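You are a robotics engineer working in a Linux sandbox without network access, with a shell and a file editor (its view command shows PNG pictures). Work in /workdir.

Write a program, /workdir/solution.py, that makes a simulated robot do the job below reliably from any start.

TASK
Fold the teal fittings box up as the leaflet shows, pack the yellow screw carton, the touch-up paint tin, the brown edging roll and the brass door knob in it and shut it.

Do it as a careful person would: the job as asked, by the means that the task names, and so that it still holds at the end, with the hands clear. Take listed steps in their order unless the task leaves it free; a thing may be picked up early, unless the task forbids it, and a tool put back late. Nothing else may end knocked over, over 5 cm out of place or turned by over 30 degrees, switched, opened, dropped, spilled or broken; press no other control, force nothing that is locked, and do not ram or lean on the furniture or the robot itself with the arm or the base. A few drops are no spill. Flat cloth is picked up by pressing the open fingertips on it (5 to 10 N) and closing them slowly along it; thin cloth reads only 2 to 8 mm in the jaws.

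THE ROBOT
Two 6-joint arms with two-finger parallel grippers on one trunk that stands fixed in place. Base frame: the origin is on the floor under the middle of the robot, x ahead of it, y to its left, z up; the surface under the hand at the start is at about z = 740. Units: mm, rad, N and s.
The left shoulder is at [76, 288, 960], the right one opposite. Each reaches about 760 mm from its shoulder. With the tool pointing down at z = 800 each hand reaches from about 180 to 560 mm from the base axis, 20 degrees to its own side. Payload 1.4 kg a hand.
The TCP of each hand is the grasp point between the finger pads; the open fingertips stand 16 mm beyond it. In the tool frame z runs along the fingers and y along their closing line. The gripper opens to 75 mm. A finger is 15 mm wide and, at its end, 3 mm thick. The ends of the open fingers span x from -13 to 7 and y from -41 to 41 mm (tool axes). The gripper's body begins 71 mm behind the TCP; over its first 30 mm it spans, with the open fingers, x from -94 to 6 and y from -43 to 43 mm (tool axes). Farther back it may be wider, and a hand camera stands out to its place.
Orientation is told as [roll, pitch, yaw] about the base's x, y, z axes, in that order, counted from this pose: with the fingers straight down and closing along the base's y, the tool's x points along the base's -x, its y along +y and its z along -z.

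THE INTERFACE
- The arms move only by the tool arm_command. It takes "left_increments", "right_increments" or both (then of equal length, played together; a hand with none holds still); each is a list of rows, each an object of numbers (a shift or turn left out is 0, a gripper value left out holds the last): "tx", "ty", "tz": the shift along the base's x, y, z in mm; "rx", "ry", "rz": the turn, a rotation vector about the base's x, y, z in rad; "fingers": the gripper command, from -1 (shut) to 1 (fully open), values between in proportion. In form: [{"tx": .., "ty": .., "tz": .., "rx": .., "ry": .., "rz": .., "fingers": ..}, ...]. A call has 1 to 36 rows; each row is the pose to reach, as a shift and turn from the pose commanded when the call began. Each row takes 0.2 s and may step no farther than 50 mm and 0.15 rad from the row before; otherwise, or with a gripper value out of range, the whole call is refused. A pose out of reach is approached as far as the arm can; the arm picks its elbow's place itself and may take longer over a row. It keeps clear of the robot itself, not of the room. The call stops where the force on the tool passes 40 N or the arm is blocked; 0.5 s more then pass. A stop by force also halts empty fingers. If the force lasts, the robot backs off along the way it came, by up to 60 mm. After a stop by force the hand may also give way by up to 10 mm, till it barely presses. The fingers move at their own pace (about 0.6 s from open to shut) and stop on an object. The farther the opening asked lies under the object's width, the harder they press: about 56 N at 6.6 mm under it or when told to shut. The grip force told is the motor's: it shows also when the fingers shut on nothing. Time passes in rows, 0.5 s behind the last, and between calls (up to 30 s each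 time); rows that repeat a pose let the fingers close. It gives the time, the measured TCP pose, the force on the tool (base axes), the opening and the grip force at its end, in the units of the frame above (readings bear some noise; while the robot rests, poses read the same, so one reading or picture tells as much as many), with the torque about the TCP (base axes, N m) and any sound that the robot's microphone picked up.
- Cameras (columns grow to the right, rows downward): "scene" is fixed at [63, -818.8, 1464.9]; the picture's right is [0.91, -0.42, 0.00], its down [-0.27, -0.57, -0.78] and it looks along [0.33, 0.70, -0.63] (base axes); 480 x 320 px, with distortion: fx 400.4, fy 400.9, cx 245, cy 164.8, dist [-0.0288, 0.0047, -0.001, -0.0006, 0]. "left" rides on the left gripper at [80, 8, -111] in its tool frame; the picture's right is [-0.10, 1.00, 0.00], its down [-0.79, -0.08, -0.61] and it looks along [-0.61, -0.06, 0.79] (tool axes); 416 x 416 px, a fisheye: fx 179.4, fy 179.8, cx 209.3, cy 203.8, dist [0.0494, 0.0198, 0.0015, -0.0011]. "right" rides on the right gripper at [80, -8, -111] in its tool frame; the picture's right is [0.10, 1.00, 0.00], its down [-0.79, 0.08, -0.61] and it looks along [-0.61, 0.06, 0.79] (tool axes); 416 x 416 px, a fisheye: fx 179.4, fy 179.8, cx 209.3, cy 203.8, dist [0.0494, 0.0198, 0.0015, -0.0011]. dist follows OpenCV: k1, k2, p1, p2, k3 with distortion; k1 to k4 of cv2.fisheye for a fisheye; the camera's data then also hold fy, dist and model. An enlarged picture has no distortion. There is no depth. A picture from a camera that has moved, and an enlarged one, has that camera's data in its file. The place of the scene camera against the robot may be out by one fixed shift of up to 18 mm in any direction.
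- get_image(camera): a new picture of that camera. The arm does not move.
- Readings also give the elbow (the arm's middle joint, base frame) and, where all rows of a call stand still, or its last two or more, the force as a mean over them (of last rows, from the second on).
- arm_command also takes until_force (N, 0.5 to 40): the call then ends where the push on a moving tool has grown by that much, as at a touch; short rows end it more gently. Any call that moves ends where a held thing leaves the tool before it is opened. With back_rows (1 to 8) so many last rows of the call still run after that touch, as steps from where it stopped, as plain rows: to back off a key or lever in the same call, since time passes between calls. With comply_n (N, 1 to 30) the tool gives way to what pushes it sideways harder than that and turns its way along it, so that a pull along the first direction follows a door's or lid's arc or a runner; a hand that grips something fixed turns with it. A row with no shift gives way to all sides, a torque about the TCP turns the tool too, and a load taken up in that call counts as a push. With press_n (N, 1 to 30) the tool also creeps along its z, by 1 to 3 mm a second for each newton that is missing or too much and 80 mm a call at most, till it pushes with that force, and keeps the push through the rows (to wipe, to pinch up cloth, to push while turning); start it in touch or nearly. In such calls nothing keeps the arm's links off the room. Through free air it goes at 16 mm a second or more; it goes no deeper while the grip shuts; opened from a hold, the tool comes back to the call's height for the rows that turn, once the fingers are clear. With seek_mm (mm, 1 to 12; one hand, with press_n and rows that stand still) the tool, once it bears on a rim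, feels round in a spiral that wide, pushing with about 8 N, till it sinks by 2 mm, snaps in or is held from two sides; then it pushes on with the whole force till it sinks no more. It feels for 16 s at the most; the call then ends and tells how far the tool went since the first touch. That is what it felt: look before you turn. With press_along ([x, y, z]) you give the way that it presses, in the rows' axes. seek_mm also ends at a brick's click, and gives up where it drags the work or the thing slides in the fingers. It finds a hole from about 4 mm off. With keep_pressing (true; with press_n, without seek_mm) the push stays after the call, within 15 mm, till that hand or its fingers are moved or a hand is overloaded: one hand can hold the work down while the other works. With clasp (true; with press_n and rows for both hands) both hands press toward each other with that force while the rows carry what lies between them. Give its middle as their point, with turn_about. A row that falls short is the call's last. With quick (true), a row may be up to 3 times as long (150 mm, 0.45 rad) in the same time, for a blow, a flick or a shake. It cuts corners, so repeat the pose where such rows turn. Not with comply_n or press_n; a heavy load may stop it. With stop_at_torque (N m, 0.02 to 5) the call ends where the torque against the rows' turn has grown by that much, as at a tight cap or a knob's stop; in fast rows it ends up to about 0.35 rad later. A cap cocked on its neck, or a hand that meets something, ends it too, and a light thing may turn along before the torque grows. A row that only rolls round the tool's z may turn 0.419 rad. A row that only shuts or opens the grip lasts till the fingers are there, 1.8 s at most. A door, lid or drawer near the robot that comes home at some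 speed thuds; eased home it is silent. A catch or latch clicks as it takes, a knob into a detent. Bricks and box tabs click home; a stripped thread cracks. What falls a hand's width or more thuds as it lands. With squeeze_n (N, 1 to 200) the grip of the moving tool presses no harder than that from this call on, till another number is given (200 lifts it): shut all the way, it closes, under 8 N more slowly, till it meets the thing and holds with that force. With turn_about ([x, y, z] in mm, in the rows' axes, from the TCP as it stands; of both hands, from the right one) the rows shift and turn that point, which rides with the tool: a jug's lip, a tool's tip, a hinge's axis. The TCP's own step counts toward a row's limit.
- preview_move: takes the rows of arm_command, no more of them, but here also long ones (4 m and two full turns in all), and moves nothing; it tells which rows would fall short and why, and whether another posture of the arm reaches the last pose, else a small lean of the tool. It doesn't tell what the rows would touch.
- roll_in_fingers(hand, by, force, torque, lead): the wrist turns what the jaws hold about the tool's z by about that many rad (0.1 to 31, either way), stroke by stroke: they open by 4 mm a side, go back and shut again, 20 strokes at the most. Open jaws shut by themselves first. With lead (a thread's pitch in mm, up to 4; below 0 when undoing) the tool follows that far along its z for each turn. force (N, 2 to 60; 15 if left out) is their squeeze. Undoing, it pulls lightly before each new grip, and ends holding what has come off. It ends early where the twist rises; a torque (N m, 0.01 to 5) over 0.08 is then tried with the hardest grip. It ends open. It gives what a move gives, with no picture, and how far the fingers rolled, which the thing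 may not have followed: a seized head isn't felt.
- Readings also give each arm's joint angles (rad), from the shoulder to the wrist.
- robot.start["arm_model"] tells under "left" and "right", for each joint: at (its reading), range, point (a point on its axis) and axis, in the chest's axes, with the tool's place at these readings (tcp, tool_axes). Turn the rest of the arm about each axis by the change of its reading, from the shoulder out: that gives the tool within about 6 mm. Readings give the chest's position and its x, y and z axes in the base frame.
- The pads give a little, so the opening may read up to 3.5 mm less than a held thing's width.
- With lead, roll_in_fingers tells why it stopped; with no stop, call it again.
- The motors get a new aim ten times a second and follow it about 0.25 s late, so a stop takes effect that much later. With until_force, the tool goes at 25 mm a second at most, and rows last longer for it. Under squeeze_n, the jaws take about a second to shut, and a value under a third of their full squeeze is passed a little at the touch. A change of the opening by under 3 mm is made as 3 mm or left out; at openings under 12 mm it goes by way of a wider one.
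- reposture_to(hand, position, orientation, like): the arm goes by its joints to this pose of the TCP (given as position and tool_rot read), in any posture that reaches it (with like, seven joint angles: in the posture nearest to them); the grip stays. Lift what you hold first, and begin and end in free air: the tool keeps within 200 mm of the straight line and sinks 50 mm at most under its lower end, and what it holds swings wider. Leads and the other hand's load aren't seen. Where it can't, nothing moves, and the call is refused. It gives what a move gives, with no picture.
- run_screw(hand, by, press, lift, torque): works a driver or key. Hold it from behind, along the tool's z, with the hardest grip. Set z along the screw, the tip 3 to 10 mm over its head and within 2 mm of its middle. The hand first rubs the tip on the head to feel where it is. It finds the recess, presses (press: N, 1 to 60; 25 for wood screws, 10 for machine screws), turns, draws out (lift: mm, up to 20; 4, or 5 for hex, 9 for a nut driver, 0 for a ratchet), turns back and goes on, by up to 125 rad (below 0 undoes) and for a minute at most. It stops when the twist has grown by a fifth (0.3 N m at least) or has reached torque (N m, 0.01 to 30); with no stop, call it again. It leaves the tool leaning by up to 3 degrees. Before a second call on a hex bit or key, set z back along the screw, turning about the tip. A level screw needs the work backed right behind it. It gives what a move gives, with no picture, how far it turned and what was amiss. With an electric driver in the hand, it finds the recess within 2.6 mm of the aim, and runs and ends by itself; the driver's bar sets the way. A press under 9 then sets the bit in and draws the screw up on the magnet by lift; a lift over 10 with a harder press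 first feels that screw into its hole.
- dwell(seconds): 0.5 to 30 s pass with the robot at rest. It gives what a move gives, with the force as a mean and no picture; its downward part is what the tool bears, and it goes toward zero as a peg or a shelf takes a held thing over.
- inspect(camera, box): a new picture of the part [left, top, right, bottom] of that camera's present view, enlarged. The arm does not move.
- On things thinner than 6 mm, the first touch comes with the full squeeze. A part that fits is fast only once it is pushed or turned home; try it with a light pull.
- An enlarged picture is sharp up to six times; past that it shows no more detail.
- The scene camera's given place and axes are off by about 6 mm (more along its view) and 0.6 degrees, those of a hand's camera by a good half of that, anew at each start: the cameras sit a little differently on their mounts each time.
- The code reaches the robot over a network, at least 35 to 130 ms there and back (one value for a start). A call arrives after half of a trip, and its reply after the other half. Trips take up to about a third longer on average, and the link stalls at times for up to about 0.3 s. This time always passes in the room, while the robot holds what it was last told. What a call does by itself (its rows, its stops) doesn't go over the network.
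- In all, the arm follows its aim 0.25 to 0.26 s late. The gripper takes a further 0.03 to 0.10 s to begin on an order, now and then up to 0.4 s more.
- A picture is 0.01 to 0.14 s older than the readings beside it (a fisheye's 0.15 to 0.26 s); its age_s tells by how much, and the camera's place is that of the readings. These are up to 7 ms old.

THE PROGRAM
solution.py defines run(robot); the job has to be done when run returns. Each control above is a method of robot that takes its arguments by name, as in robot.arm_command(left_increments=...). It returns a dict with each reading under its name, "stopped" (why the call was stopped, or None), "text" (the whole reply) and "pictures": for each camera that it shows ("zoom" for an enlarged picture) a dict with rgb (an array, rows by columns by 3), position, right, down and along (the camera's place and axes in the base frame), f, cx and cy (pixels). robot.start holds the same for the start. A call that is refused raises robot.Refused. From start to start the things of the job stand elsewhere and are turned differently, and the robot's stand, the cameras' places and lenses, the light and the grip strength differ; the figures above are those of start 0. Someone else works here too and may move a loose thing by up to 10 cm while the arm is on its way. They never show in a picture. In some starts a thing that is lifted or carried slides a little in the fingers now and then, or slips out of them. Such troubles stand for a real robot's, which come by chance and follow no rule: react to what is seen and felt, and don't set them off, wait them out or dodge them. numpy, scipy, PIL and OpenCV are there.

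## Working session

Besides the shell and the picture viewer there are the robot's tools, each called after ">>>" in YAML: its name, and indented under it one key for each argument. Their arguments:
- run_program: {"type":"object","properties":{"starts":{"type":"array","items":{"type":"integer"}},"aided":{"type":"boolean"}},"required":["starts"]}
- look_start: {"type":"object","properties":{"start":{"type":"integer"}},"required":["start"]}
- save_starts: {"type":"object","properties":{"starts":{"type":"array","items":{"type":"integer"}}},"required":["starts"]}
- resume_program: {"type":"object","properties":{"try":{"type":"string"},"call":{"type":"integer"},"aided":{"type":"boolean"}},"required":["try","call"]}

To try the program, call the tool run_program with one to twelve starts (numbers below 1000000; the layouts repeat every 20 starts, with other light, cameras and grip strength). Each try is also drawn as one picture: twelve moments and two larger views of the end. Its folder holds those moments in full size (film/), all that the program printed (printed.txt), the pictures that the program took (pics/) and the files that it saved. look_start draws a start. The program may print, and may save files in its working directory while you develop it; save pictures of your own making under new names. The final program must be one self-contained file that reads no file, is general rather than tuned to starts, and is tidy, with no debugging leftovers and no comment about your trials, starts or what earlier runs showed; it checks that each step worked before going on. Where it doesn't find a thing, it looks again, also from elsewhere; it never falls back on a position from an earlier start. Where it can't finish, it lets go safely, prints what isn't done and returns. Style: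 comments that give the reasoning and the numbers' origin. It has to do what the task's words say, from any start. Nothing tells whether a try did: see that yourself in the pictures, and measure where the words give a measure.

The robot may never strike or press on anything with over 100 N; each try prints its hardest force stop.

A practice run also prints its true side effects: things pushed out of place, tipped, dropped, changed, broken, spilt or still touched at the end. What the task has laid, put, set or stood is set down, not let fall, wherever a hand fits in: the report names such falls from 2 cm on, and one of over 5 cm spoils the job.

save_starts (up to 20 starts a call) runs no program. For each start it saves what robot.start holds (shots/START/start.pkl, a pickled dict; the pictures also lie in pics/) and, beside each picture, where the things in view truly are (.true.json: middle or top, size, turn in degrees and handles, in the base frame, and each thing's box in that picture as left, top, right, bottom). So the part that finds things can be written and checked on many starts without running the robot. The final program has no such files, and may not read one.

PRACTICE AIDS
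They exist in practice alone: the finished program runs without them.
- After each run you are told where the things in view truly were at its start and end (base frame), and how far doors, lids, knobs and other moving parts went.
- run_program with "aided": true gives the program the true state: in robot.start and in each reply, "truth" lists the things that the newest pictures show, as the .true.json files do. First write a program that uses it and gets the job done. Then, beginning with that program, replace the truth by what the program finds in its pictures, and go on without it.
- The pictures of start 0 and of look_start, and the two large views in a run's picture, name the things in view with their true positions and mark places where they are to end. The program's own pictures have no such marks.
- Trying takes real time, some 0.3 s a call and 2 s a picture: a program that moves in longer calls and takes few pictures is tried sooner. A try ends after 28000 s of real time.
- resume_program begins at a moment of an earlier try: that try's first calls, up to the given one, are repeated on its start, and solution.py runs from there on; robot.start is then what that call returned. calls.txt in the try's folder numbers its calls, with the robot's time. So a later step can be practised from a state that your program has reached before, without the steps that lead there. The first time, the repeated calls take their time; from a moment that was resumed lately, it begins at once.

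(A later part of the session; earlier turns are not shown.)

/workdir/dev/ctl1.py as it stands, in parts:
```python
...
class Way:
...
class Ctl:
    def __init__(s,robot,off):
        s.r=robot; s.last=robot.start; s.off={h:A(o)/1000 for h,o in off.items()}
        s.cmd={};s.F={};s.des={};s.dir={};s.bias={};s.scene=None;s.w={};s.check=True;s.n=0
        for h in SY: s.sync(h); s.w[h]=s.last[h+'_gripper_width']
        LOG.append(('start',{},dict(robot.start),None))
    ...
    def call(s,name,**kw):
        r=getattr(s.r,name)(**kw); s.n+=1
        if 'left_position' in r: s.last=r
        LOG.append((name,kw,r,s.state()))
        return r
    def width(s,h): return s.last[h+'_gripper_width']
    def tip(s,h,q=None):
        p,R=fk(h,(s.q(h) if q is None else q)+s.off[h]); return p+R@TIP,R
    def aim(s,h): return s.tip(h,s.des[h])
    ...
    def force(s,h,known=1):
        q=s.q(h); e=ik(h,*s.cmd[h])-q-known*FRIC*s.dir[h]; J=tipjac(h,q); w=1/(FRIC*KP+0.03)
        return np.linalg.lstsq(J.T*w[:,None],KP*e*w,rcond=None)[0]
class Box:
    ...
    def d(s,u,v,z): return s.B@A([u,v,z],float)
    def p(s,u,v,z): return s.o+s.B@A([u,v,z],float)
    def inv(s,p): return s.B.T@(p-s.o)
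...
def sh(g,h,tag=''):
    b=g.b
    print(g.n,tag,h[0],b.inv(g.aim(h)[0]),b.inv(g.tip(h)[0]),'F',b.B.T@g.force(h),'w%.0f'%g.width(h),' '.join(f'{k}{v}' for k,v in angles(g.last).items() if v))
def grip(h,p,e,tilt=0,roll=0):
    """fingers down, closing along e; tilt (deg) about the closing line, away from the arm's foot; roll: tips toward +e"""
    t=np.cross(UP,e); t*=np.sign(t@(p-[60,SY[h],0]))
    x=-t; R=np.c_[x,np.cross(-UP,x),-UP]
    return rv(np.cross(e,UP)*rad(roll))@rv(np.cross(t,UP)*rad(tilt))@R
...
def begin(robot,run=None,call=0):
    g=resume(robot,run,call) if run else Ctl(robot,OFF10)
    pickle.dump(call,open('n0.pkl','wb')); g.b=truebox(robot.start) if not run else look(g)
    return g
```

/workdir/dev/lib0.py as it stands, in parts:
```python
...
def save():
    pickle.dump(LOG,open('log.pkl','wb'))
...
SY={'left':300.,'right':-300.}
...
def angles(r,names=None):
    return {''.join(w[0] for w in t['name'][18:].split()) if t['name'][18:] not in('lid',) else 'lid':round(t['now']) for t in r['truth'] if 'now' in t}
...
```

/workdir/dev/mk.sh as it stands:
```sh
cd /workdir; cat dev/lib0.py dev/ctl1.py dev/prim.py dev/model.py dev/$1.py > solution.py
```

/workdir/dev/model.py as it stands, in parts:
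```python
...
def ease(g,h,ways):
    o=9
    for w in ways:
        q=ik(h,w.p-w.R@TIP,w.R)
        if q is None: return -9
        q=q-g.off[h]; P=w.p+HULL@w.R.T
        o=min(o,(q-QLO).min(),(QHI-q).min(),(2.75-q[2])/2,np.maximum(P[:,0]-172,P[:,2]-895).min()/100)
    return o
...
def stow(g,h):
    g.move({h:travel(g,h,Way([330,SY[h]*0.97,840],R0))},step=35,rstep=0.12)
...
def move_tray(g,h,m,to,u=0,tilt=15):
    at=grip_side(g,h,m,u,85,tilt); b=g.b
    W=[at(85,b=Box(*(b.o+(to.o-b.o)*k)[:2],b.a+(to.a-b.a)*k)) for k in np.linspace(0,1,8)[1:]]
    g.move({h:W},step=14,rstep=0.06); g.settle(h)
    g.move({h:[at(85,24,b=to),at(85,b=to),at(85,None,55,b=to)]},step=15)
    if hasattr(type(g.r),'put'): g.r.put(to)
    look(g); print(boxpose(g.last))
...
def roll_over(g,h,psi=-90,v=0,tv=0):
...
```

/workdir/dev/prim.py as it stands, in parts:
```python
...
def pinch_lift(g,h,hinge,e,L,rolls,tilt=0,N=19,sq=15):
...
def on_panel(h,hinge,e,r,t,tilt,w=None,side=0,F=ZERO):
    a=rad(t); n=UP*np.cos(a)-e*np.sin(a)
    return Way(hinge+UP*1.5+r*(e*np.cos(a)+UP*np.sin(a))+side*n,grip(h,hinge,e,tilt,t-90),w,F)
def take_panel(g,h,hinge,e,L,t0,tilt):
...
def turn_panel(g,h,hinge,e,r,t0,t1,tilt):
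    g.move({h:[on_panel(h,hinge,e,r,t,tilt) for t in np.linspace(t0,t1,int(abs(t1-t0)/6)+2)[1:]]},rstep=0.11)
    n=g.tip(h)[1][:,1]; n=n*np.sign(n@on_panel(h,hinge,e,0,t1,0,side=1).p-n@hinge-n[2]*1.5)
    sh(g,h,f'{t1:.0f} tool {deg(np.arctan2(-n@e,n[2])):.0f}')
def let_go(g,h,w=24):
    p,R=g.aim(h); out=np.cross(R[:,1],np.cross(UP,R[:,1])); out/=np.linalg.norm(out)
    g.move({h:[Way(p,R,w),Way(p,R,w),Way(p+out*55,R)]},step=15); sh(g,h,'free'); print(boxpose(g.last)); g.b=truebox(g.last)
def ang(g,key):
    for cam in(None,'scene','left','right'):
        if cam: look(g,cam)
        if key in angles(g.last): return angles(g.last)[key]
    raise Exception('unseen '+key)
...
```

```bash
cd /workdir
cat > dev/r2.py <<'E'
for f in('lib0','ctl1','prim','model'): exec(open(f'dev/{f}.py').read())
class G: off={h:np.zeros(6) for h in SY}
def fold(h,hinge,e,tilt,r=22): return ease(G,h,[on_panel(h,hinge,e,r,t,tilt) for t in range(50,151,10)]+[on_panel(h,hinge,e,r+50,50,tilt)])
def lift(h,hinge,e,tilt): return ease(G,h,[Way(hinge+e*8+UP*z,grip(h,hinge,e,tilt,r)) for r,z in((0,0),(0,60),(26,15))])
for c in((320,-90,45),(330,-130,55),(320,-60,35),(330,-160,65),(360,-140,60),(310,-40,25)):
    b=Box(c[0],c[1],rad(c[2])); o=[]
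    for name,u,v,e in(('lw',205,92,(0,1,0)),('rw',205,-92,(0,-1,0)),('fl',268,0,(1,0,0))):
        for h in SY:
            F=max((round(fold(h,b.p(u,v,1.5),b.d(*e),t),2),-t) for t in range(0,61,10)); L=max((round(min(.15,lift(h,b.p(u,v,1.5),b.d(*e),t)),2),-t) for t in range(0,41,5))
            if F[0]>0: o.append(f'{name} {h[0]} fold {F[0]}@{-F[1]} lift {L[0]}@{-L[1]}')
    print(c,' | '.join(o))
E
python3 dev/r2.py
```

```text
(320, -90, 45) lw r fold 0.48@30 lift 0.15@15 | rw r fold 0.51@40 lift 0.15@20 | fl l fold 0.33@30 lift 0.15@5
(330, -130, 55) lw r fold 0.3@20 lift 0.15@10 | rw r fold 0.35@50 lift 0.15@15 | fl l fold 0.47@20 lift 0.15@0
(320, -60, 35) lw r fold 0.56@40 lift 0.15@25 | rw r fold 0.58@40 lift 0.15@20 | fl l fold 0.24@50 lift 0.15@10
(330, -160, 65) rw r fold 0.25@50 lift 0.15@15 | fl l fold 0.46@20 lift 0.15@0
(360, -140, 60) lw r fold 0.34@30 lift 0.15@10 | rw r fold 0.34@50 lift 0.15@25 | fl l fold 0.49@30 lift 0.15@5
(310, -40, 25) lw r fold 0.46@50 lift 0.15@25 | rw r fold 0.49@40 lift 0.15@15 | fl l fold 0.11@60 lift 0.15@20
```

```bash
cd /workdir; cat >> dev/model.py <<'E'
def lid_panel(g,h,key,u,v,e,L,lt,ft,top=146):
    fr=lambda b:(b.p(u,v,0),b.d(*e))
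    for k in range(7):
        a=ang(g,key)
        if a>=82: break
        if a<14: pinch_lift(g,h,*fr(g.b),L,(17,) if a<3 else (12,24),tilt=lt,sq=13)
        elif a<35:
            r,t=take_panel(g,h,*fr(g.b),L,a,lt); turn_panel(g,h,*fr(g.b),r,t,95,lt); turn_panel(g,h,*fr(g.b),r,95,55,lt); let_go(g,h)
        else:
            r,t=take_panel(g,h,*fr(g.b),L,a,ft)
            turn_panel(g,h,*fr(g.b),r,t,top,ft); g.call('dwell',seconds=10); sh(g,h,'held')
            turn_panel(g,h,*fr(g.b),r,top,88,ft); let_go(g,h)
E
python3 - <<'E'
s=open('/workdir/dev/ctl1.py').read()
s=s.replace("""    print(g.n,tag,h[0],b.inv(g.aim(h)[0]),b.inv(g.tip(h)[0]),'F',b.B.T@g.force(h),'w%.0f'%g.width(h),' '.join(f'{k}{v}' for k,v in angles(g.last).items() if v))""",
"""    i=lambda x:','.join('%.0f'%v for v in x)
    print(g.n,tag,h[0],i(b.inv(g.aim(h)[0])),'e',i(b.B.T@(g.tip(h)[0]-g.aim(h)[0])),'F',i(b.B.T@g.force(h)),'w%.0f'%g.width(h),' '.join(f'{k}{v}' for k,v in angles(g.last).items() if abs(v)>1 and k not in g.quiet))""").replace("s.check=True;","s.quiet=();")
open('/workdir/dev/ctl1.py','w').write(s)
E
cat > dev/e9.py <<'E'
def run(robot):
    try:
        g=begin(robot,'029_start10',185); g.quiet='ls rs lfe rfe lbe rbe fw wt iw'.split()
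        stow(g,'left')
        move_tray(g,'right',-1,Box(330,-90,rad(45))); print('moved',g.n)
        lid_panel(g,'right','llw',205,92,(0,1,0),40,15,30)
        lid_panel(g,'right','rlw',205,-92,(0,-1,0),40,20,40); stow(g,'right'); print('wings',g.n)
        lid_panel(g,'left','lf',268,0,(1,0,0),38,10,30); stow(g,'left'); print('flap',g.n)
    finally: save()
E
sh dev/mk.sh e9
```

```text
(no output)
```

>>> resume_program:
  try: "runs/029_start10"
  call: 185
  aided: true

```text
start 10: the program crashed; ended at 470 s after 28 calls; force stops 0; side effects: none; picture: runs/030_start10/film.png
truly, at the start (base frame, mm): teal fittings box middle [431.0, -42.0, 741.0], turned -97.0 degrees; yellow screw carton middle [265.0, 130.0, 752.0], turned -71.0 degrees; teal fittings box inside top [432.0, -42.0, 743.0], turned -97.0 degrees; touch-up paint tin middle [520.0, 223.0, 755.0], turned 151.0 degrees; brown edging roll middle [305.0, -261.0, 751.0], turned -140.0 degrees; brass door knob middle [456.0, -322.0, 753.0], turned -138.0 degrees; teal fittings box left front ear middle [345.0, 91.0, 742.0], turned to 0.0 degrees (shut 90.0, open 0.0); teal fittings box right front ear middle [314.0, -149.0, 741.0], turned to -0.0 degrees (shut 90.0, open 0.0); teal fittings box right side middle [415.0, -162.0, 741.0], turned to 0.0 degrees (shut 90.0, open 0.0); teal fittings box wall top middle [304.0, -26.0, 741.0], turned to -0.0 degrees (shut 90.0, open 0.0); teal fittings box inner wall middle [277.0, -22.0, 741.0], turned to -0.0 degrees (shut 90.0, open 0.0); teal fittings box front wall middle [331.0, -29.0, 741.0], turned to -0.0 degrees (shut 90.0, open 0.0); teal fittings box left side middle [446.0, 78.0, 741.0], turned to 0.0 degrees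 (shut 90.0, open 0.0); teal fittings box right back ear middle [515.0, -174.0, 742.0], turned to 0.0 degrees (shut 90.0, open 0.0); teal fittings box left back ear middle [545.0, 65.0, 741.0], turned to 0.0 degrees (shut 90.0, open 0.0); teal fittings box back wall middle [531.0, -55.0, 741.0], turned to -0.0 degrees (shut 90.0, open 0.0)
truly, at the end (base frame, mm): teal fittings box middle [331.0, -97.0, 742.0], turned -47.0 degrees; yellow screw carton middle [306.0, 335.0, 752.0], turned -72.0 degrees; teal fittings box inside top [332.0, -96.0, 743.0], turned -47.0 degrees; touch-up paint tin middle [401.0, 334.0, 755.0], turned 150.0 degrees; brown edging roll middle [305.0, -261.0, 751.0], turned -140.0 degrees; brass door knob middle [456.0, -322.0, 753.0], turned -138.0 degrees; teal fittings box left lid wing middle [402.0, 119.0, 748.0], turned to 20.9 degrees (shut 90.0, open 0.0); teal fittings box lid middle [474.0, 37.0, 741.0], turned to 0.1 degrees (shut 90.0, open 0.0); teal fittings box left back ear middle [339.0, 6.0, 766.0], turned to 83.8 degrees (shut 90.0, open 0.0); teal fittings box lid flap middle [540.0, 100.0, 742.0], turned to 0.3 degrees (shut 90.0, open 0.0); teal fittings box back wall middle [405.0, -28.0, 742.0], turned to -0.1 degrees (shut 90.0, open 0.0); teal fittings box left side middle [265.0, -27.0, 766.0], turned to 89.1 degrees (shut 90.0, open 0.0); teal fittings box right back ear middle [434.0, -97.0, 766.0], turned to 86.1 degrees (shut 90.0, open 0.0); teal fittings box right lid wing middle [552.0, -41.0, 742.0], turned to 1.1 degrees (shut 90.0, open 0.0); teal fittings box left front ear middle [231.0, -98.0, 766.0], turned to 89.6 degrees (shut 90.0, open 0.0); teal fittings box right side middle [398.0, -168.0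, 766.0], turned to 89.0 degrees (shut 90.0, open 0.0)
truly, parts that move: teal fittings box left front ear turns from 90 (shut) to 0 (open) degrees: 0 at the start, 0 to 91.3 on the way, 89.6 at the end; teal fittings box right front ear turns from 90 (shut) to 0 (open) degrees: -0 at the start, -0 to 91.3 on the way, 89.6 at the end; teal fittings box right side turns from 90 (shut) to 0 (open) degrees: 0 at the start, 0 to 89.1 on the way, 89 at the end; teal fittings box wall top turns from 90 (shut) to 0 (open) degrees: -0 at the start, -0 to 87.2 on the way, 86.5 at the end; teal fittings box inner wall turns from 90 (shut) to 0 (open) degrees: -0 at the start, -0 to 124.7 on the way, 92.6 at the end; teal fittings box front wall turns from 90 (shut) to 0 (open) degrees: -0 at the start, -0 to 90.6 on the way, 89.4 at the end; teal fittings box left side turns from 90 (shut) to 0 (open) degrees: 0 at the start, 0 to 89.1 on the way, 89.1 at the end; teal fittings box right back ear turns from 90 (shut) to 0 (open) degrees: 0 at the start, 0 to 86.2 on the way, 86.1 at the end
192 side held r -0,-99,27 e 2,-2,1 F -0,0,-1 w2 
([431.0, 29.0, 747.0], -50.0, 3)
([330.0, -94.0, 742.0], -45.0, 0)
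moved 198
201 down r 205,101,3 e -4,2,-1 F -0,-0,-13 w75 
202 shut r 205,98,3 e -4,3,-2 F -1,-1,-18 w67 
203 17 r 205,96,14 e -4,2,-4 F -2,-2,-13 w64 llw29
204 free r 201,98,64 e -3,1,-8 F -1,-0,2 w74 llw10
209 down r 205,101,3 e -2,3,-1 F -0,-0,-11 w74 llw10
210 shut r 205,98,3 e -2,4,-2 F -0,-0,-17 w65 llw10
211 12 r 205,95,11 e -2,4,-4 F -1,-1,-14 w61 llw29
212 24 r 205,91,16 e -2,5,-5 F -0,-1,-16 w51 llw48
213 free r 203,97,67 e 2,1,2 F 0,-0,-1 w75 llw21
Traceback (most recent call last):
  File "solution.py", line 511, in run
    lid_panel(g,'right','llw',205,92,(0,1,0),40,15,30)
    ~~~~~~~~~^^^^^^^^^^^^^^^^^^^^^^^^^^^^^^^^^^^^^^^^^
  File "solution.py", line 501, in lid_panel
    r,t=take_panel(g,h,*fr(g.b),L,a,lt); turn_panel(g,h,*fr(g.b),r,t,95,lt); turn_panel(g,h,*fr(g.b),r,95,55,lt); let_go(g,h)
        ~~~~~~~~~~^^^^^^^^^^^^^^^^^^^^^
  File "solution.py", line 293, in take_panel
    g.move({h:[up,Way(c+e*14+UP*45,R,w),Way(c+e*14,R)]},step=25); g.settle(h,1.5); sh(g,h,'beside')
    ~~~~~~^^^^^^^^^^^^^^^^^^^^^^^^^^^^^^^^^^^^^^^^^^^^^^^^^^^^^^
  File "solution.py", line 153, in move
    if q is None or min((q-s.off[h]-QLO).min(),(QHI-q+s.off[h]).min())<0.02: raise Exception(f'reach {h} {pk} {q}')
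                                                                             ^^^^^^^^^^^^^^^^^^^^^^^^^^^^^^^^^^^^^^
Exception: reach right [401.6 123.9 804.3] None
```

```bash
cd /workdir; sed -i 's/r,t=take_panel(g,h,\*fr(g.b),L,a,lt); turn_panel(g,h,\*fr(g.b),r,t,95,lt); turn_panel(g,h,\*fr(g.b),r,95,55,lt)/lt+=15; r,t=take_panel(g,h,*fr(g.b),L,a,lt); turn_panel(g,h,*fr(g.b),r,t,95,lt); turn_panel(g,h,*fr(g.b),r,95,55,lt)/' dev/model.py
cat > dev/e9.py <<'E'
def run(robot):
    try:
        g=begin(robot,'030_start10',213); g.quiet='ls rs lfe rfe lbe rbe fw wt iw'.split()
        lid_panel(g,'right','llw',205,92,(0,1,0),40,15,30)
        lid_panel(g,'right','rlw',205,-92,(0,-1,0),40,22,40); stow(g,'right'); print('wings',g.n)
        lid_panel(g,'left','lf',268,0,(1,0,0),38,10,30); stow(g,'left'); print('flap',g.n)
    finally: save()
E
sh dev/mk.sh e9
```

```text
(no output)
```

>>> resume_program:
  try: "runs/030_start10"
  call: 213
  aided: true

```text
start 10: the program crashed; ended at 473 s after 2 calls; force stops 0; side effects: none; picture: runs/031_start10/film.png
truly, at the start (base frame, mm): teal fittings box middle [431.0, -42.0, 741.0], turned -97.0 degrees; yellow screw carton middle [265.0, 130.0, 752.0], turned -71.0 degrees; teal fittings box inside top [432.0, -42.0, 743.0], turned -97.0 degrees; touch-up paint tin middle [520.0, 223.0, 755.0], turned 151.0 degrees; brown edging roll middle [305.0, -261.0, 751.0], turned -140.0 degrees; brass door knob middle [456.0, -322.0, 753.0], turned -138.0 degrees; teal fittings box left front ear middle [345.0, 91.0, 742.0], turned to 0.0 degrees (shut 90.0, open 0.0); teal fittings box right front ear middle [314.0, -149.0, 741.0], turned to -0.0 degrees (shut 90.0, open 0.0); teal fittings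 box right side middle [415.0, -162.0, 741.0], turned to 0.0 degrees (shut 90.0, open 0.0); teal fittings box wall top middle [304.0, -26.0, 741.0], turned to -0.0 degrees (shut 90.0, open 0.0); teal fittings box inner wall middle [277.0, -22.0, 741.0], turned to -0.0 degrees (shut 90.0, open 0.0); teal fittings box front wall middle [331.0, -29.0, 741.0], turned to -0.0 degrees (shut 90.0, open 0.0); teal fittings box left side middle [446.0, 78.0, 741.0], turned to 0.0 degrees (shut 90.0, open 0.0); teal fittings box right back ear middle [515.0, -174.0, 742.0], turned to 0.0 degrees (shut 90.0, open 0.0); teal fittings box left back ear middle [545.0, 65.0, 741.0], turned to 0.0 degrees (shut 90.0, open 0.0); teal fittings box back wall middle [531.0, -55.0, 741.0], turned to -0.0 degrees (shut 90.0, open 0.0)
truly, at the end (base frame, mm): teal fittings box middle [331.0, -97.0, 742.0], turned -47.0 degrees; yellow screw carton middle [306.0, 335.0, 752.0], turned -72.0 degrees; teal fittings box inside top [332.0, -96.0, 743.0], turned -47.0 degrees; touch-up paint tin middle [401.0, 334.0, 755.0], turned 150.0 degrees; brown edging roll middle [305.0, -261.0, 751.0], turned -140.0 degrees; brass door knob middle [456.0, -322.0, 753.0], turned -138.0 degrees; teal fittings box left lid wing middle [402.0, 119.0, 748.0], turned to 20.9 degrees (shut 90.0, open 0.0); teal fittings box left back ear middle [339.0, 6.0, 766.0], turned to 83.8 degrees (shut 90.0, open 0.0); teal fittings box lid middle [474.0, 37.0, 741.0], turned to 0.1 degrees (shut 90.0, open 0.0); teal fittings box lid flap middle [540.0, 100.0, 742.0], turned to 0.3 degrees (shut 90.0, open 0.0); teal fittings box back wall middle [405.0, -28.0, 742.0], turned to -0.1 degrees (shut 90.0, open 0.0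); teal fittings box left side middle [265.0, -27.0, 766.0], turned to 89.1 degrees (shut 90.0, open 0.0); teal fittings box right back ear middle [434.0, -97.0, 766.0], turned to 86.1 degrees (shut 90.0, open 0.0); teal fittings box right lid wing middle [552.0, -41.0, 742.0], turned to 1.1 degrees (shut 90.0, open 0.0); teal fittings box inner wall middle [280.0, -145.0, 766.0], turned to 92.7 degrees (shut 90.0, open 0.0); teal fittings box wall top middle [278.0, -148.0, 790.0], turned to 86.5 degrees (shut 90.0, open 0.0)
truly, parts that move: teal fittings box left front ear turns from 90 (shut) to 0 (open) degrees: 0 at the start, 0 to 0 on the way, 0 at the end; teal fittings box right front ear turns from 90 (shut) to 0 (open) degrees: -0 at the start, -0 to -0 on the way, -0 at the end; teal fittings box right side turns from 90 (shut) to 0 (open) degrees: 0 at the start, 0 to 89.1 on the way, 89 at the end; teal fittings box wall top turns from 90 (shut) to 0 (open) degrees: -0 at the start, -0 to 86.5 on the way, 86.5 at the end; teal fittings box inner wall turns from 90 (shut) to 0 (open) degrees: -0 at the start, -0 to 92.7 on the way, 92.7 at the end; teal fittings box front wall turns from 90 (shut) to 0 (open) degrees: -0 at the start, -0 to 89.4 on the way, 89.4 at the end; teal fittings box left side turns from 90 (shut) to 0 (open) degrees: 0 at the start, 0 to 89.1 on the way, 89.1 at the end; teal fittings box right back ear turns from 90 (shut) to 0 (open) degrees: 0 at the start, 0 to 86.2 on the way, 86.1 at the end
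   !! 215 ['right hand out of reach, approached as far as the arm can: row 10 (row 10: the arm would meet the other arm; short by 13.0 mm and 0.0 rad)']
Traceback (most recent call last):
  File "solution.py", line 509, in run
    lid_panel(g,'right','llw',205,92,(0,1,0),40,15,30)
    ~~~~~~~~~^^^^^^^^^^^^^^^^^^^^^^^^^^^^^^^^^^^^^^^^^
  File "solution.py", line 501, in lid_panel
    lt+=15; r,t=take_panel(g,h,*fr(g.b),L,a,lt); turn_panel(g,h,*fr(g.b),r,t,95,lt); turn_panel(g,h,*fr(g.b),r,95,55,lt); let_go(g,h)
                ~~~~~~~~~~^^^^^^^^^^^^^^^^^^^^^
  File "solution.py", line 293, in take_panel
    g.move({h:[up,Way(c+e*14+UP*45,R,w),Way(c+e*14,R)]},step=25); g.settle(h,1.5); sh(g,h,'beside')
    ~~~~~~^^^^^^^^^^^^^^^^^^^^^^^^^^^^^^^^^^^^^^^^^^^^^^^^^^^^^^
  File "solution.py", line 162, in move
    return s.send(rows,**kw)
           ~~~~~~^^^^^^^^^^^
  File "solution.py", line 180, in send
    if r['stopped'] or 'out of reach' in r['text']: raise Exception('stopped')
                                                    ^^^^^^^^^^^^^^^^^^^^^^^^^^
Exception: stopped
```

```bash
cd /workdir; ls; ls dev runs; wc -l dev/*.py
```

```text
dev
pics
runs
shots
solution.py
start0
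dev:
D.pkl
a.png
b.png
ctl0.py
ctl1.py
dry.py
e1.py
e2.py
e3.py
e4.py
e5.py
e6.py
e7.py
e8.py
e9.py
e9b.py
geo.py
kin0.py
last.py
lg.py
lib0.py
m_left.png
m_right.png
m_scene.png
mk.sh
model.py
mont.py
prim.py
r1.py
r2.py
summ.py
t1.py
t10.py
t2.py
t3.py
t4.py
t5.py
t6.py
t7.py
t8.py
t9.py
vis0.py

runs:
002_start1
003_start2
004_start5
005_start5
006_start10
006_start6
007_start10
008_start10
009_start10
010_start10
011_start10
012_start10
013_start10
014_start10
015_start10
016_start10
017_start10
018_start10
019_start10
020_start10
021_start10
022_start10
023_start10
024_start10
025_start10
026_start10
027_start10
028_start10
029_start10
030_start10
031_start10
   97 dev/ctl0.py
  112 dev/ctl1.py
   59 dev/dry.py
   23 dev/e1.py
   17 dev/e2.py
   26 dev/e3.py
   28 dev/e4.py
   31 dev/e5.py
   10 dev/e6.py
   18 dev/e7.py
    5 dev/e8.py
    7 dev/e9.py
   17 dev/e9b.py
   24 dev/geo.py
   21 dev/kin0.py
    3 dev/last.py
    7 dev/lg.py
  110 dev/lib0.py
  143 dev/model.py
   14 dev/mont.py
  140 dev/prim.py
   12 dev/r1.py
   11 dev/r2.py
   17 dev/summ.py
   20 dev/t1.py
   21 dev/t10.py
   19 dev/t2.py
   24 dev/t3.py
   18 dev/t4.py
   20 dev/t5.py
   19 dev/t6.py
   37 dev/t7.py
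   33 dev/t8.py
   16 dev/t9.py
   50 dev/vis0.py
 1229 total
```

```bash
cd /workdir; cat dev/lib0.py dev/ctl1.py
```

```text
import numpy as np, pickle, cv2
from scipy.spatial.transform import Rotation as Rot
R0=np.diag([-1.,1,-1])
def rv(v): return Rot.from_rotvec(v).as_matrix()
def logR(R): return Rot.from_matrix(R).as_rotvec()
def rpy(r): return Rot.from_euler('xyz',r).as_matrix()@R0
LOG=[]
class Rig:
    def __init__(s,robot):
        s.r=robot; s.last=robot.start
        s.cmd={h:[s.pose(h)[0],s.pose(h)[1] if robot.start['t']>0 else R0.copy()] for h in('left','right')}
        LOG.append(('start',{}, {k:v for k,v in robot.start.items()},None))
    def call(s,name,**kw):
        r=getattr(s.r,name)(**kw)
        if 'left_position' in r: s.last=r
        LOG.append((name,kw,r,{h:[c[0].copy(),c[1].copy()] for h,c in s.cmd.items()}))
        return r
    def pose(s,h): return np.array(s.last[h+'_position']),rpy(s.last[h+'_tool_rot'])
    def move(s,step=30,rstep=0.12,hold=0,**kw):
        """left=/right=: list of (p,R,fingers) commanded waypoints, same count"""
        hs=[h for h in('left','right') if h in kw]
        W={h:kw.pop(h) for h in hs}
        rows={h:[] for h in hs}; prev={h:tuple(s.cmd[h]) for h in hs}
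        for i in range(len(W[hs[0]])):
            n=1
            for h in hs:
                p,R,f=W[h][i]
                n=max(n,int(np.ceil(np.linalg.norm(p-prev[h][0])/step)),int(np.ceil(np.linalg.norm(logR(R@prev[h][1].T))/rstep)))
            for h in hs:
                p,R,f=W[h][i]; p=np.array(p,float); w=logR(R@prev[h][1].T)
                for k in range(1,n+1):
                    rows[h].append((prev[h][0]+(p-prev[h][0])*k/n, rv(w*k/n)@prev[h][1], f))
                prev[h]=(p,R)
        for h in hs: rows[h]+=[rows[h][-1]]*hold
        N=len(rows[hs[0]])
        for a in range(0,N,36):
            args={}
            for h in hs:
                L=[]
                for p,R,f in rows[h][a:a+36]:
                    d=p-s.cmd[h][0]; w=logR(R@s.cmd[h][1].T)
                    row=dict(zip(('tx','ty','tz','rx','ry','rz'),map(float,[*d,*w])))
                    if f is not None: row['fingers']=float(f)
                    L.append(row)
                args[h+'_increments']=L
                s.cmd[h]=[p.copy(),R.copy()]
            r=s.call('arm_command',**args,**kw)
            if r['stopped']:
                print('STOP',r['stopped'])
                for h in hs: s.cmd[h]=list(s.pose(h))
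                break
        return r
def save():
    pickle.dump(LOG,open('log.pkl','wb'))
np.set_printoptions(precision=1,suppress=True,linewidth=200)
# ---- kinematics (both arms written as the right one; the left's readings are mirrored)
SY={'left':300.,'right':-300.}
QLO=np.array([-2.58309,-1.53589,0.03491,-1.53589,0.03491,-2.05949]);QHI=np.array([3.01942,2.05949,3.05433,1.53589,3.10669,2.05949])
def Rx(a): c,s=np.cos(a),np.sin(a); return np.array([[1,0,0],[0,c,-s],[0,s,c]])
def Ry(a): c,s=np.cos(a),np.sin(a); return np.array([[c,0,s],[0,1,0],[-s,0,c]])
def Rz(a): c,s=np.cos(a),np.sin(a); return np.array([[c,-s,0],[s,c,0],[0,0,1]])
def chain(h,q):
    m=1 if h=='right' else -1
    A=Rz(m*q[0]); p0=np.array([60,SY[h],960.]); p1=p0+A@[20,0,0]
    B=A@Ry(q[1]); p2=p1+B@[0,0,264]
    C=B@Ry(q[2]-np.pi/2); p3=p2+C@[245,0,60]
    D=C@Ry(q[3]-np.pi/2); p4=p3+D@[0,0,-74]
    E=D@Rx(-m*(q[4]-np.pi/2)); F=E@Rz(-m*q[5])
    p=p4+F@[-44,0,-166.3]
    return p,F@R0,[p0,p1,p2,p3,p4,p4],[m*A[:,2],A[:,1],A[:,1],A[:,1],-m*D[:,0],-m*E[:,2]]
def fk(h,q): return chain(h,q)[:2]
def jac(h,q):
    p,R,P,A=chain(h,q)
    return np.array([np.r_[np.cross(a,p-o),a] for o,a in zip(P,A)]).T
def ik(h,p,R):
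    m=1 if h=='right' else -1
    F=R@R0; W=p-F@[-44,0,-166.3]-[60,SY[h],960]
    a=np.arctan2(W[1],W[0]); L=Rz(-a)@F
    th=np.arctan2(L[0,2],L[2,2]); b=np.arcsin(np.clip(-L[1,2],-1,1)); c=np.arctan2(L[1,0],L[1,1])
    x=np.hypot(W[0],W[1])-20+74*np.sin(th); z=W[2]+74*np.cos(th)
    l1,l2=264,np.hypot(245,60); d=np.hypot(x,z)
    k=(l1*l1+d*d-l2*l2)/(2*l1*d)
    if abs(k)>1: return None
    q2=np.arctan2(x,z)-np.arccos(k)
    q3=np.arctan2(x-l1*np.sin(q2),z-l1*np.cos(q2))-q2+np.arctan2(60,245)
    return np.array([m*a,q2,q3,th-q2-q3+np.pi,np.pi/2-m*b,-m*c])
def margin(h,p,R):
    q=ik(h,p,R)
    return -9 if q is None else min((q-QLO).min(),(QHI-q).min())
def joints(r,h): return np.array(r[h+'_joint angles'])[[0,1,3,4,5,6]]
def project(c,P):
    d=np.asarray(P,float)-c['position']; x,y,z=d@c['right'],d@c['down'],d@c['along']
    k=c.get('dist')
    if c.get('model')=='fisheye':
        r=np.hypot(x,y)+1e-9; t=np.arctan2(r,z); t2=t*t
        s=t*(1+t2*(k[0]+t2*(k[1]+t2*(k[2]+t2*k[3]))))/r; a,b=x*s,y*s
    else:
        z=np.maximum(z,1e-3); a,b=x/z,y/z
        if k is not None:
            r2=a*a+b*b; s=1+r2*(k[0]+r2*(k[1]+r2*k[4]))
            a,b=a*s+2*k[2]*a*b+k[3]*(r2+2*a*a),b*s+k[2]*(r2+2*b*b)+2*k[3]*a*b
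    return np.stack([c['cx']+c['f']*a,c['cy']+c.get('fy',c['f'])*b],-1)
def zoom(g,P,w=150,cam='scene'):
    c=g.scene; x,y=project(c,P)
    return g.call('inspect',camera='scene',box=[int(x-w/2),int(y-w/3),int(x+w/2),int(y+w/3)])
def angles(r,names=None):
    return {''.join(w[0] for w in t['name'][18:].split()) if t['name'][18:] not in('lid',) else 'lid':round(t['now']) for t in r['truth'] if 'now' in t}
def boxpose(r):
    for t in r['truth']:
        if t['name']=='teal fittings box': return t['centre'],t['yaw'],t['tilt']
A=np.array; rad=np.radians; deg=np.degrees
FRIC=A([3.8,16,9.5,11.5,9.5,8])/1000
TIP=A([0,0,16.]);KP=A([80,80,80,20,10,10.]);UP=A([0,0,1.]);ZERO=np.zeros(3)
OTHER={'left':'right','right':'left'}
def tipjac(h,q):
    p,R,P,X=chain(h,q); p=p+R@TIP
    return A([np.cross(a,p-o) for o,a in zip(P,X)]).T/1000
def unit(v): return A(v,float)/np.linalg.norm(v)
class Way:
    def __init__(s,p,R,w=None,F=ZERO): s.p,s.R,s.w,s.F=A(p,float),R,w,A(F,float)
class Ctl:
    def __init__(s,robot,off):
        s.r=robot; s.last=robot.start; s.off={h:A(o)/1000 for h,o in off.items()}
        s.cmd={};s.F={};s.des={};s.dir={};s.bias={};s.scene=None;s.w={};s.quiet=();s.n=0
        for h in SY: s.sync(h); s.w[h]=s.last[h+'_gripper_width']
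        LOG.append(('start',{},dict(robot.start),None))
    def state(s): return pickle.dumps((s.cmd,s.F,s.des,s.dir,s.bias,s.w,s.off))
    def q(s,h): return ik(h,A(s.last[h+'_position']),rpy(s.last[h+'_tool_rot']))
    def sync(s,h):
        s.des[h]=s.q(h); s.cmd[h]=fk(h,s.des[h]); s.dir[h]=np.zeros(6); s.bias[h]=np.zeros(6); s.F[h]=np.zeros(3)
    def call(s,name,**kw):
        r=getattr(s.r,name)(**kw); s.n+=1
        if 'left_position' in r: s.last=r
        LOG.append((name,kw,r,s.state()))
        return r
    def width(s,h): return s.last[h+'_gripper_width']
    def tip(s,h,q=None):
        p,R=fk(h,(s.q(h) if q is None else q)+s.off[h]); return p+R@TIP,R
    def aim(s,h): return s.tip(h,s.des[h])
    def home(s,h,p,r=(0,0,0)):
        s.call('reposture_to',hand=h,position=list(p),orientation=list(r)); s.sync(h); s.cmd[h]=(A(p,float),rpy(r))
    def move(s,W,step=25,rstep=0.1,hold=0,**kw):
        hs=list(W); W={h:[w] if isinstance(w,Way) else w for h,w in W.items()}
        rows={h:[] for h in hs}; prev={h:s.aim(h) for h in hs}
        for i in range(max(len(w) for w in W.values())):
            T={h:W[h][min(i,len(W[h])-1)] for h in hs}
            n=max(1,*[int(np.ceil(x-1e-6)) for h,t in T.items() for x in(np.linalg.norm(t.F-s.F[h])/4,np.linalg.norm(t.p-prev[h][0])/step,np.linalg.norm(logR(t.R@prev[h][1].T))/rstep)])
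            for h,t in T.items():
                w=logR(t.R@prev[h][1].T)
                for k in range(1,n+1):
                    Rk=rv(w*k/n)@prev[h][1]; pk=prev[h][0]+(t.p-prev[h][0])*k/n
                    q=ik(h,pk-Rk@TIP,Rk)
                    if q is None or min((q-s.off[h]-QLO).min(),(QHI-q+s.off[h]).min())<0.02: raise Exception(f'reach {h} {pk} {q}')
                    q=q-s.off[h]
                    s.dir[h]=np.clip(s.dir[h]+(q-s.des[h])/0.0015,-1,1); s.des[h]=q
                    Fk=s.F[h]+(t.F-s.F[h])*k/n
                    f=None if t.w is None else (s.w[h]+(t.w-s.w[h])*k/n if t.w>0 else 0)/37.5-1
                    rows[h].append((*fk(h,q+FRIC*s.dir[h]+s.bias[h]+tipjac(h,q).T@Fk/KP),f))
                prev[h]=(t.p,t.R); s.F[h]=t.F
                if t.w is not None: s.w[h]=t.w
        for h in hs: rows[h]+=[rows[h][-1]]*hold
        return s.send(rows,**kw)
    def send(s,rows,**kw):
        hs=list(rows); a=0
        while a<len(rows[hs[0]]):
            args={}
            for h in hs:
                L=[]
                for p,R,f in rows[h][a:a+36]:
                    row=dict(zip(('tx','ty','tz','rx','ry','rz'),map(float,[*(p-s.cmd[h][0]),*logR(R@s.cmd[h][1].T)])))
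                    if f is not None: row['fingers']=float(np.clip(f,-1,1))
                    L.append(row)
                args[h+'_increments']=L; s.cmd[h]=(p,R)
            r=s.call('arm_command',**args,**kw)
            odd=[l for l in r['text'].split('\n') if l and not l.startswith(('stops so far','t:','left_','right_','chest','left joints','right joints'))]
            if odd: print('   !!',s.n,[o[:170] for o in odd])
            if r['stopped'] and 'left the tool' in r['text']:
                for h in hs: s.cmd[h]=fk(h,s.q(h))
                a+=max(1,int(r['text'].split('stopped in row ')[1].split()[0])-1); continue
            if r['stopped'] or 'out of reach' in r['text']: raise Exception('stopped')
            a+=36
        return r
    def settle(s,h,tol=1.0,n=3):
        for _ in range(n):
            e=s.des[h]-s.q(h)
            if np.linalg.norm(s.tip(h)[0]-s.aim(h)[0])<tol: break
            qc=ik(h,*s.cmd[h]); want=np.where(abs(e)>0.001,np.sign(e),s.dir[h])
            qc=qc+np.where(abs(e)>0.001,e,0)+FRIC*(want-s.dir[h])*0.85
            s.dir[h]=want; s.bias[h]=np.clip(qc-s.des[h]-FRIC*want,-0.02,0.02)
            s.send({h:[(*fk(h,qc),None)]})
    def force(s,h,known=1):
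        q=s.q(h); e=ik(h,*s.cmd[h])-q-known*FRIC*s.dir[h]; J=tipjac(h,q); w=1/(FRIC*KP+0.03)
        return np.linalg.lstsq(J.T*w[:,None],KP*e*w,rcond=None)[0]
class Box:
    def __init__(s,x,y,a): s.o=A([x,y,740.]); s.a=a; s.B=Rz(a)
    def pitched(s,t,u):
        c=Box(*s.o[:2],s.a); c.B=s.B@Ry(rad(t)); c.o=s.p(u,0,1)-c.B@[u,0,0]; return c
    def d(s,u,v,z): return s.B@A([u,v,z],float)
    def p(s,u,v,z): return s.o+s.B@A([u,v,z],float)
    def inv(s,p): return s.B.T@(p-s.o)
def truebox(r):
    c,y,t=boxpose(r); return Box(c[0],c[1],np.radians(y+90))
OFF10={'left':[-22,1,5,18,-29,-42],'right':[-14,-4,19,-8,-17,75]}
def sh(g,h,tag=''):
    b=g.b
    i=lambda x:','.join('%.0f'%v for v in x)
    print(g.n,tag,h[0],i(b.inv(g.aim(h)[0])),'e',i(b.B.T@(g.tip(h)[0]-g.aim(h)[0])),'F',i(b.B.T@g.force(h)),'w%.0f'%g.width(h),' '.join(f'{k}{v}' for k,v in angles(g.last).items() if abs(v)>1 and k not in g.quiet))
def grip(h,p,e,tilt=0,roll=0):
    """fingers down, closing along e; tilt (deg) about the closing line, away from the arm's foot; roll: tips toward +e"""
    t=np.cross(UP,e); t*=np.sign(t@(p-[60,SY[h],0]))
    x=-t; R=np.c_[x,np.cross(-UP,x),-UP]
    return rv(np.cross(e,UP)*rad(roll))@rv(np.cross(t,UP)*rad(tilt))@R
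def look(g,cam='scene'):
    g.call('get_image',camera=cam); g.b=truebox(g.last); return g.b
def resume(robot,run,call):
    g=Ctl(robot,OFF10); L=pickle.load(open(f'/workdir/runs/{run}/log.pkl','rb'))
    g.cmd,g.F,g.des,g.dir,g.bias,g.w,g.off=pickle.loads(L[call-pickle.load(open(f'/workdir/runs/{run}/n0.pkl','rb'))][3]); g.n=call
    return g
def begin(robot,run=None,call=0):
    g=resume(robot,run,call) if run else Ctl(robot,OFF10)
    pickle.dump(call,open('n0.pkl','wb')); g.b=truebox(robot.start) if not run else look(g)
    return g
```

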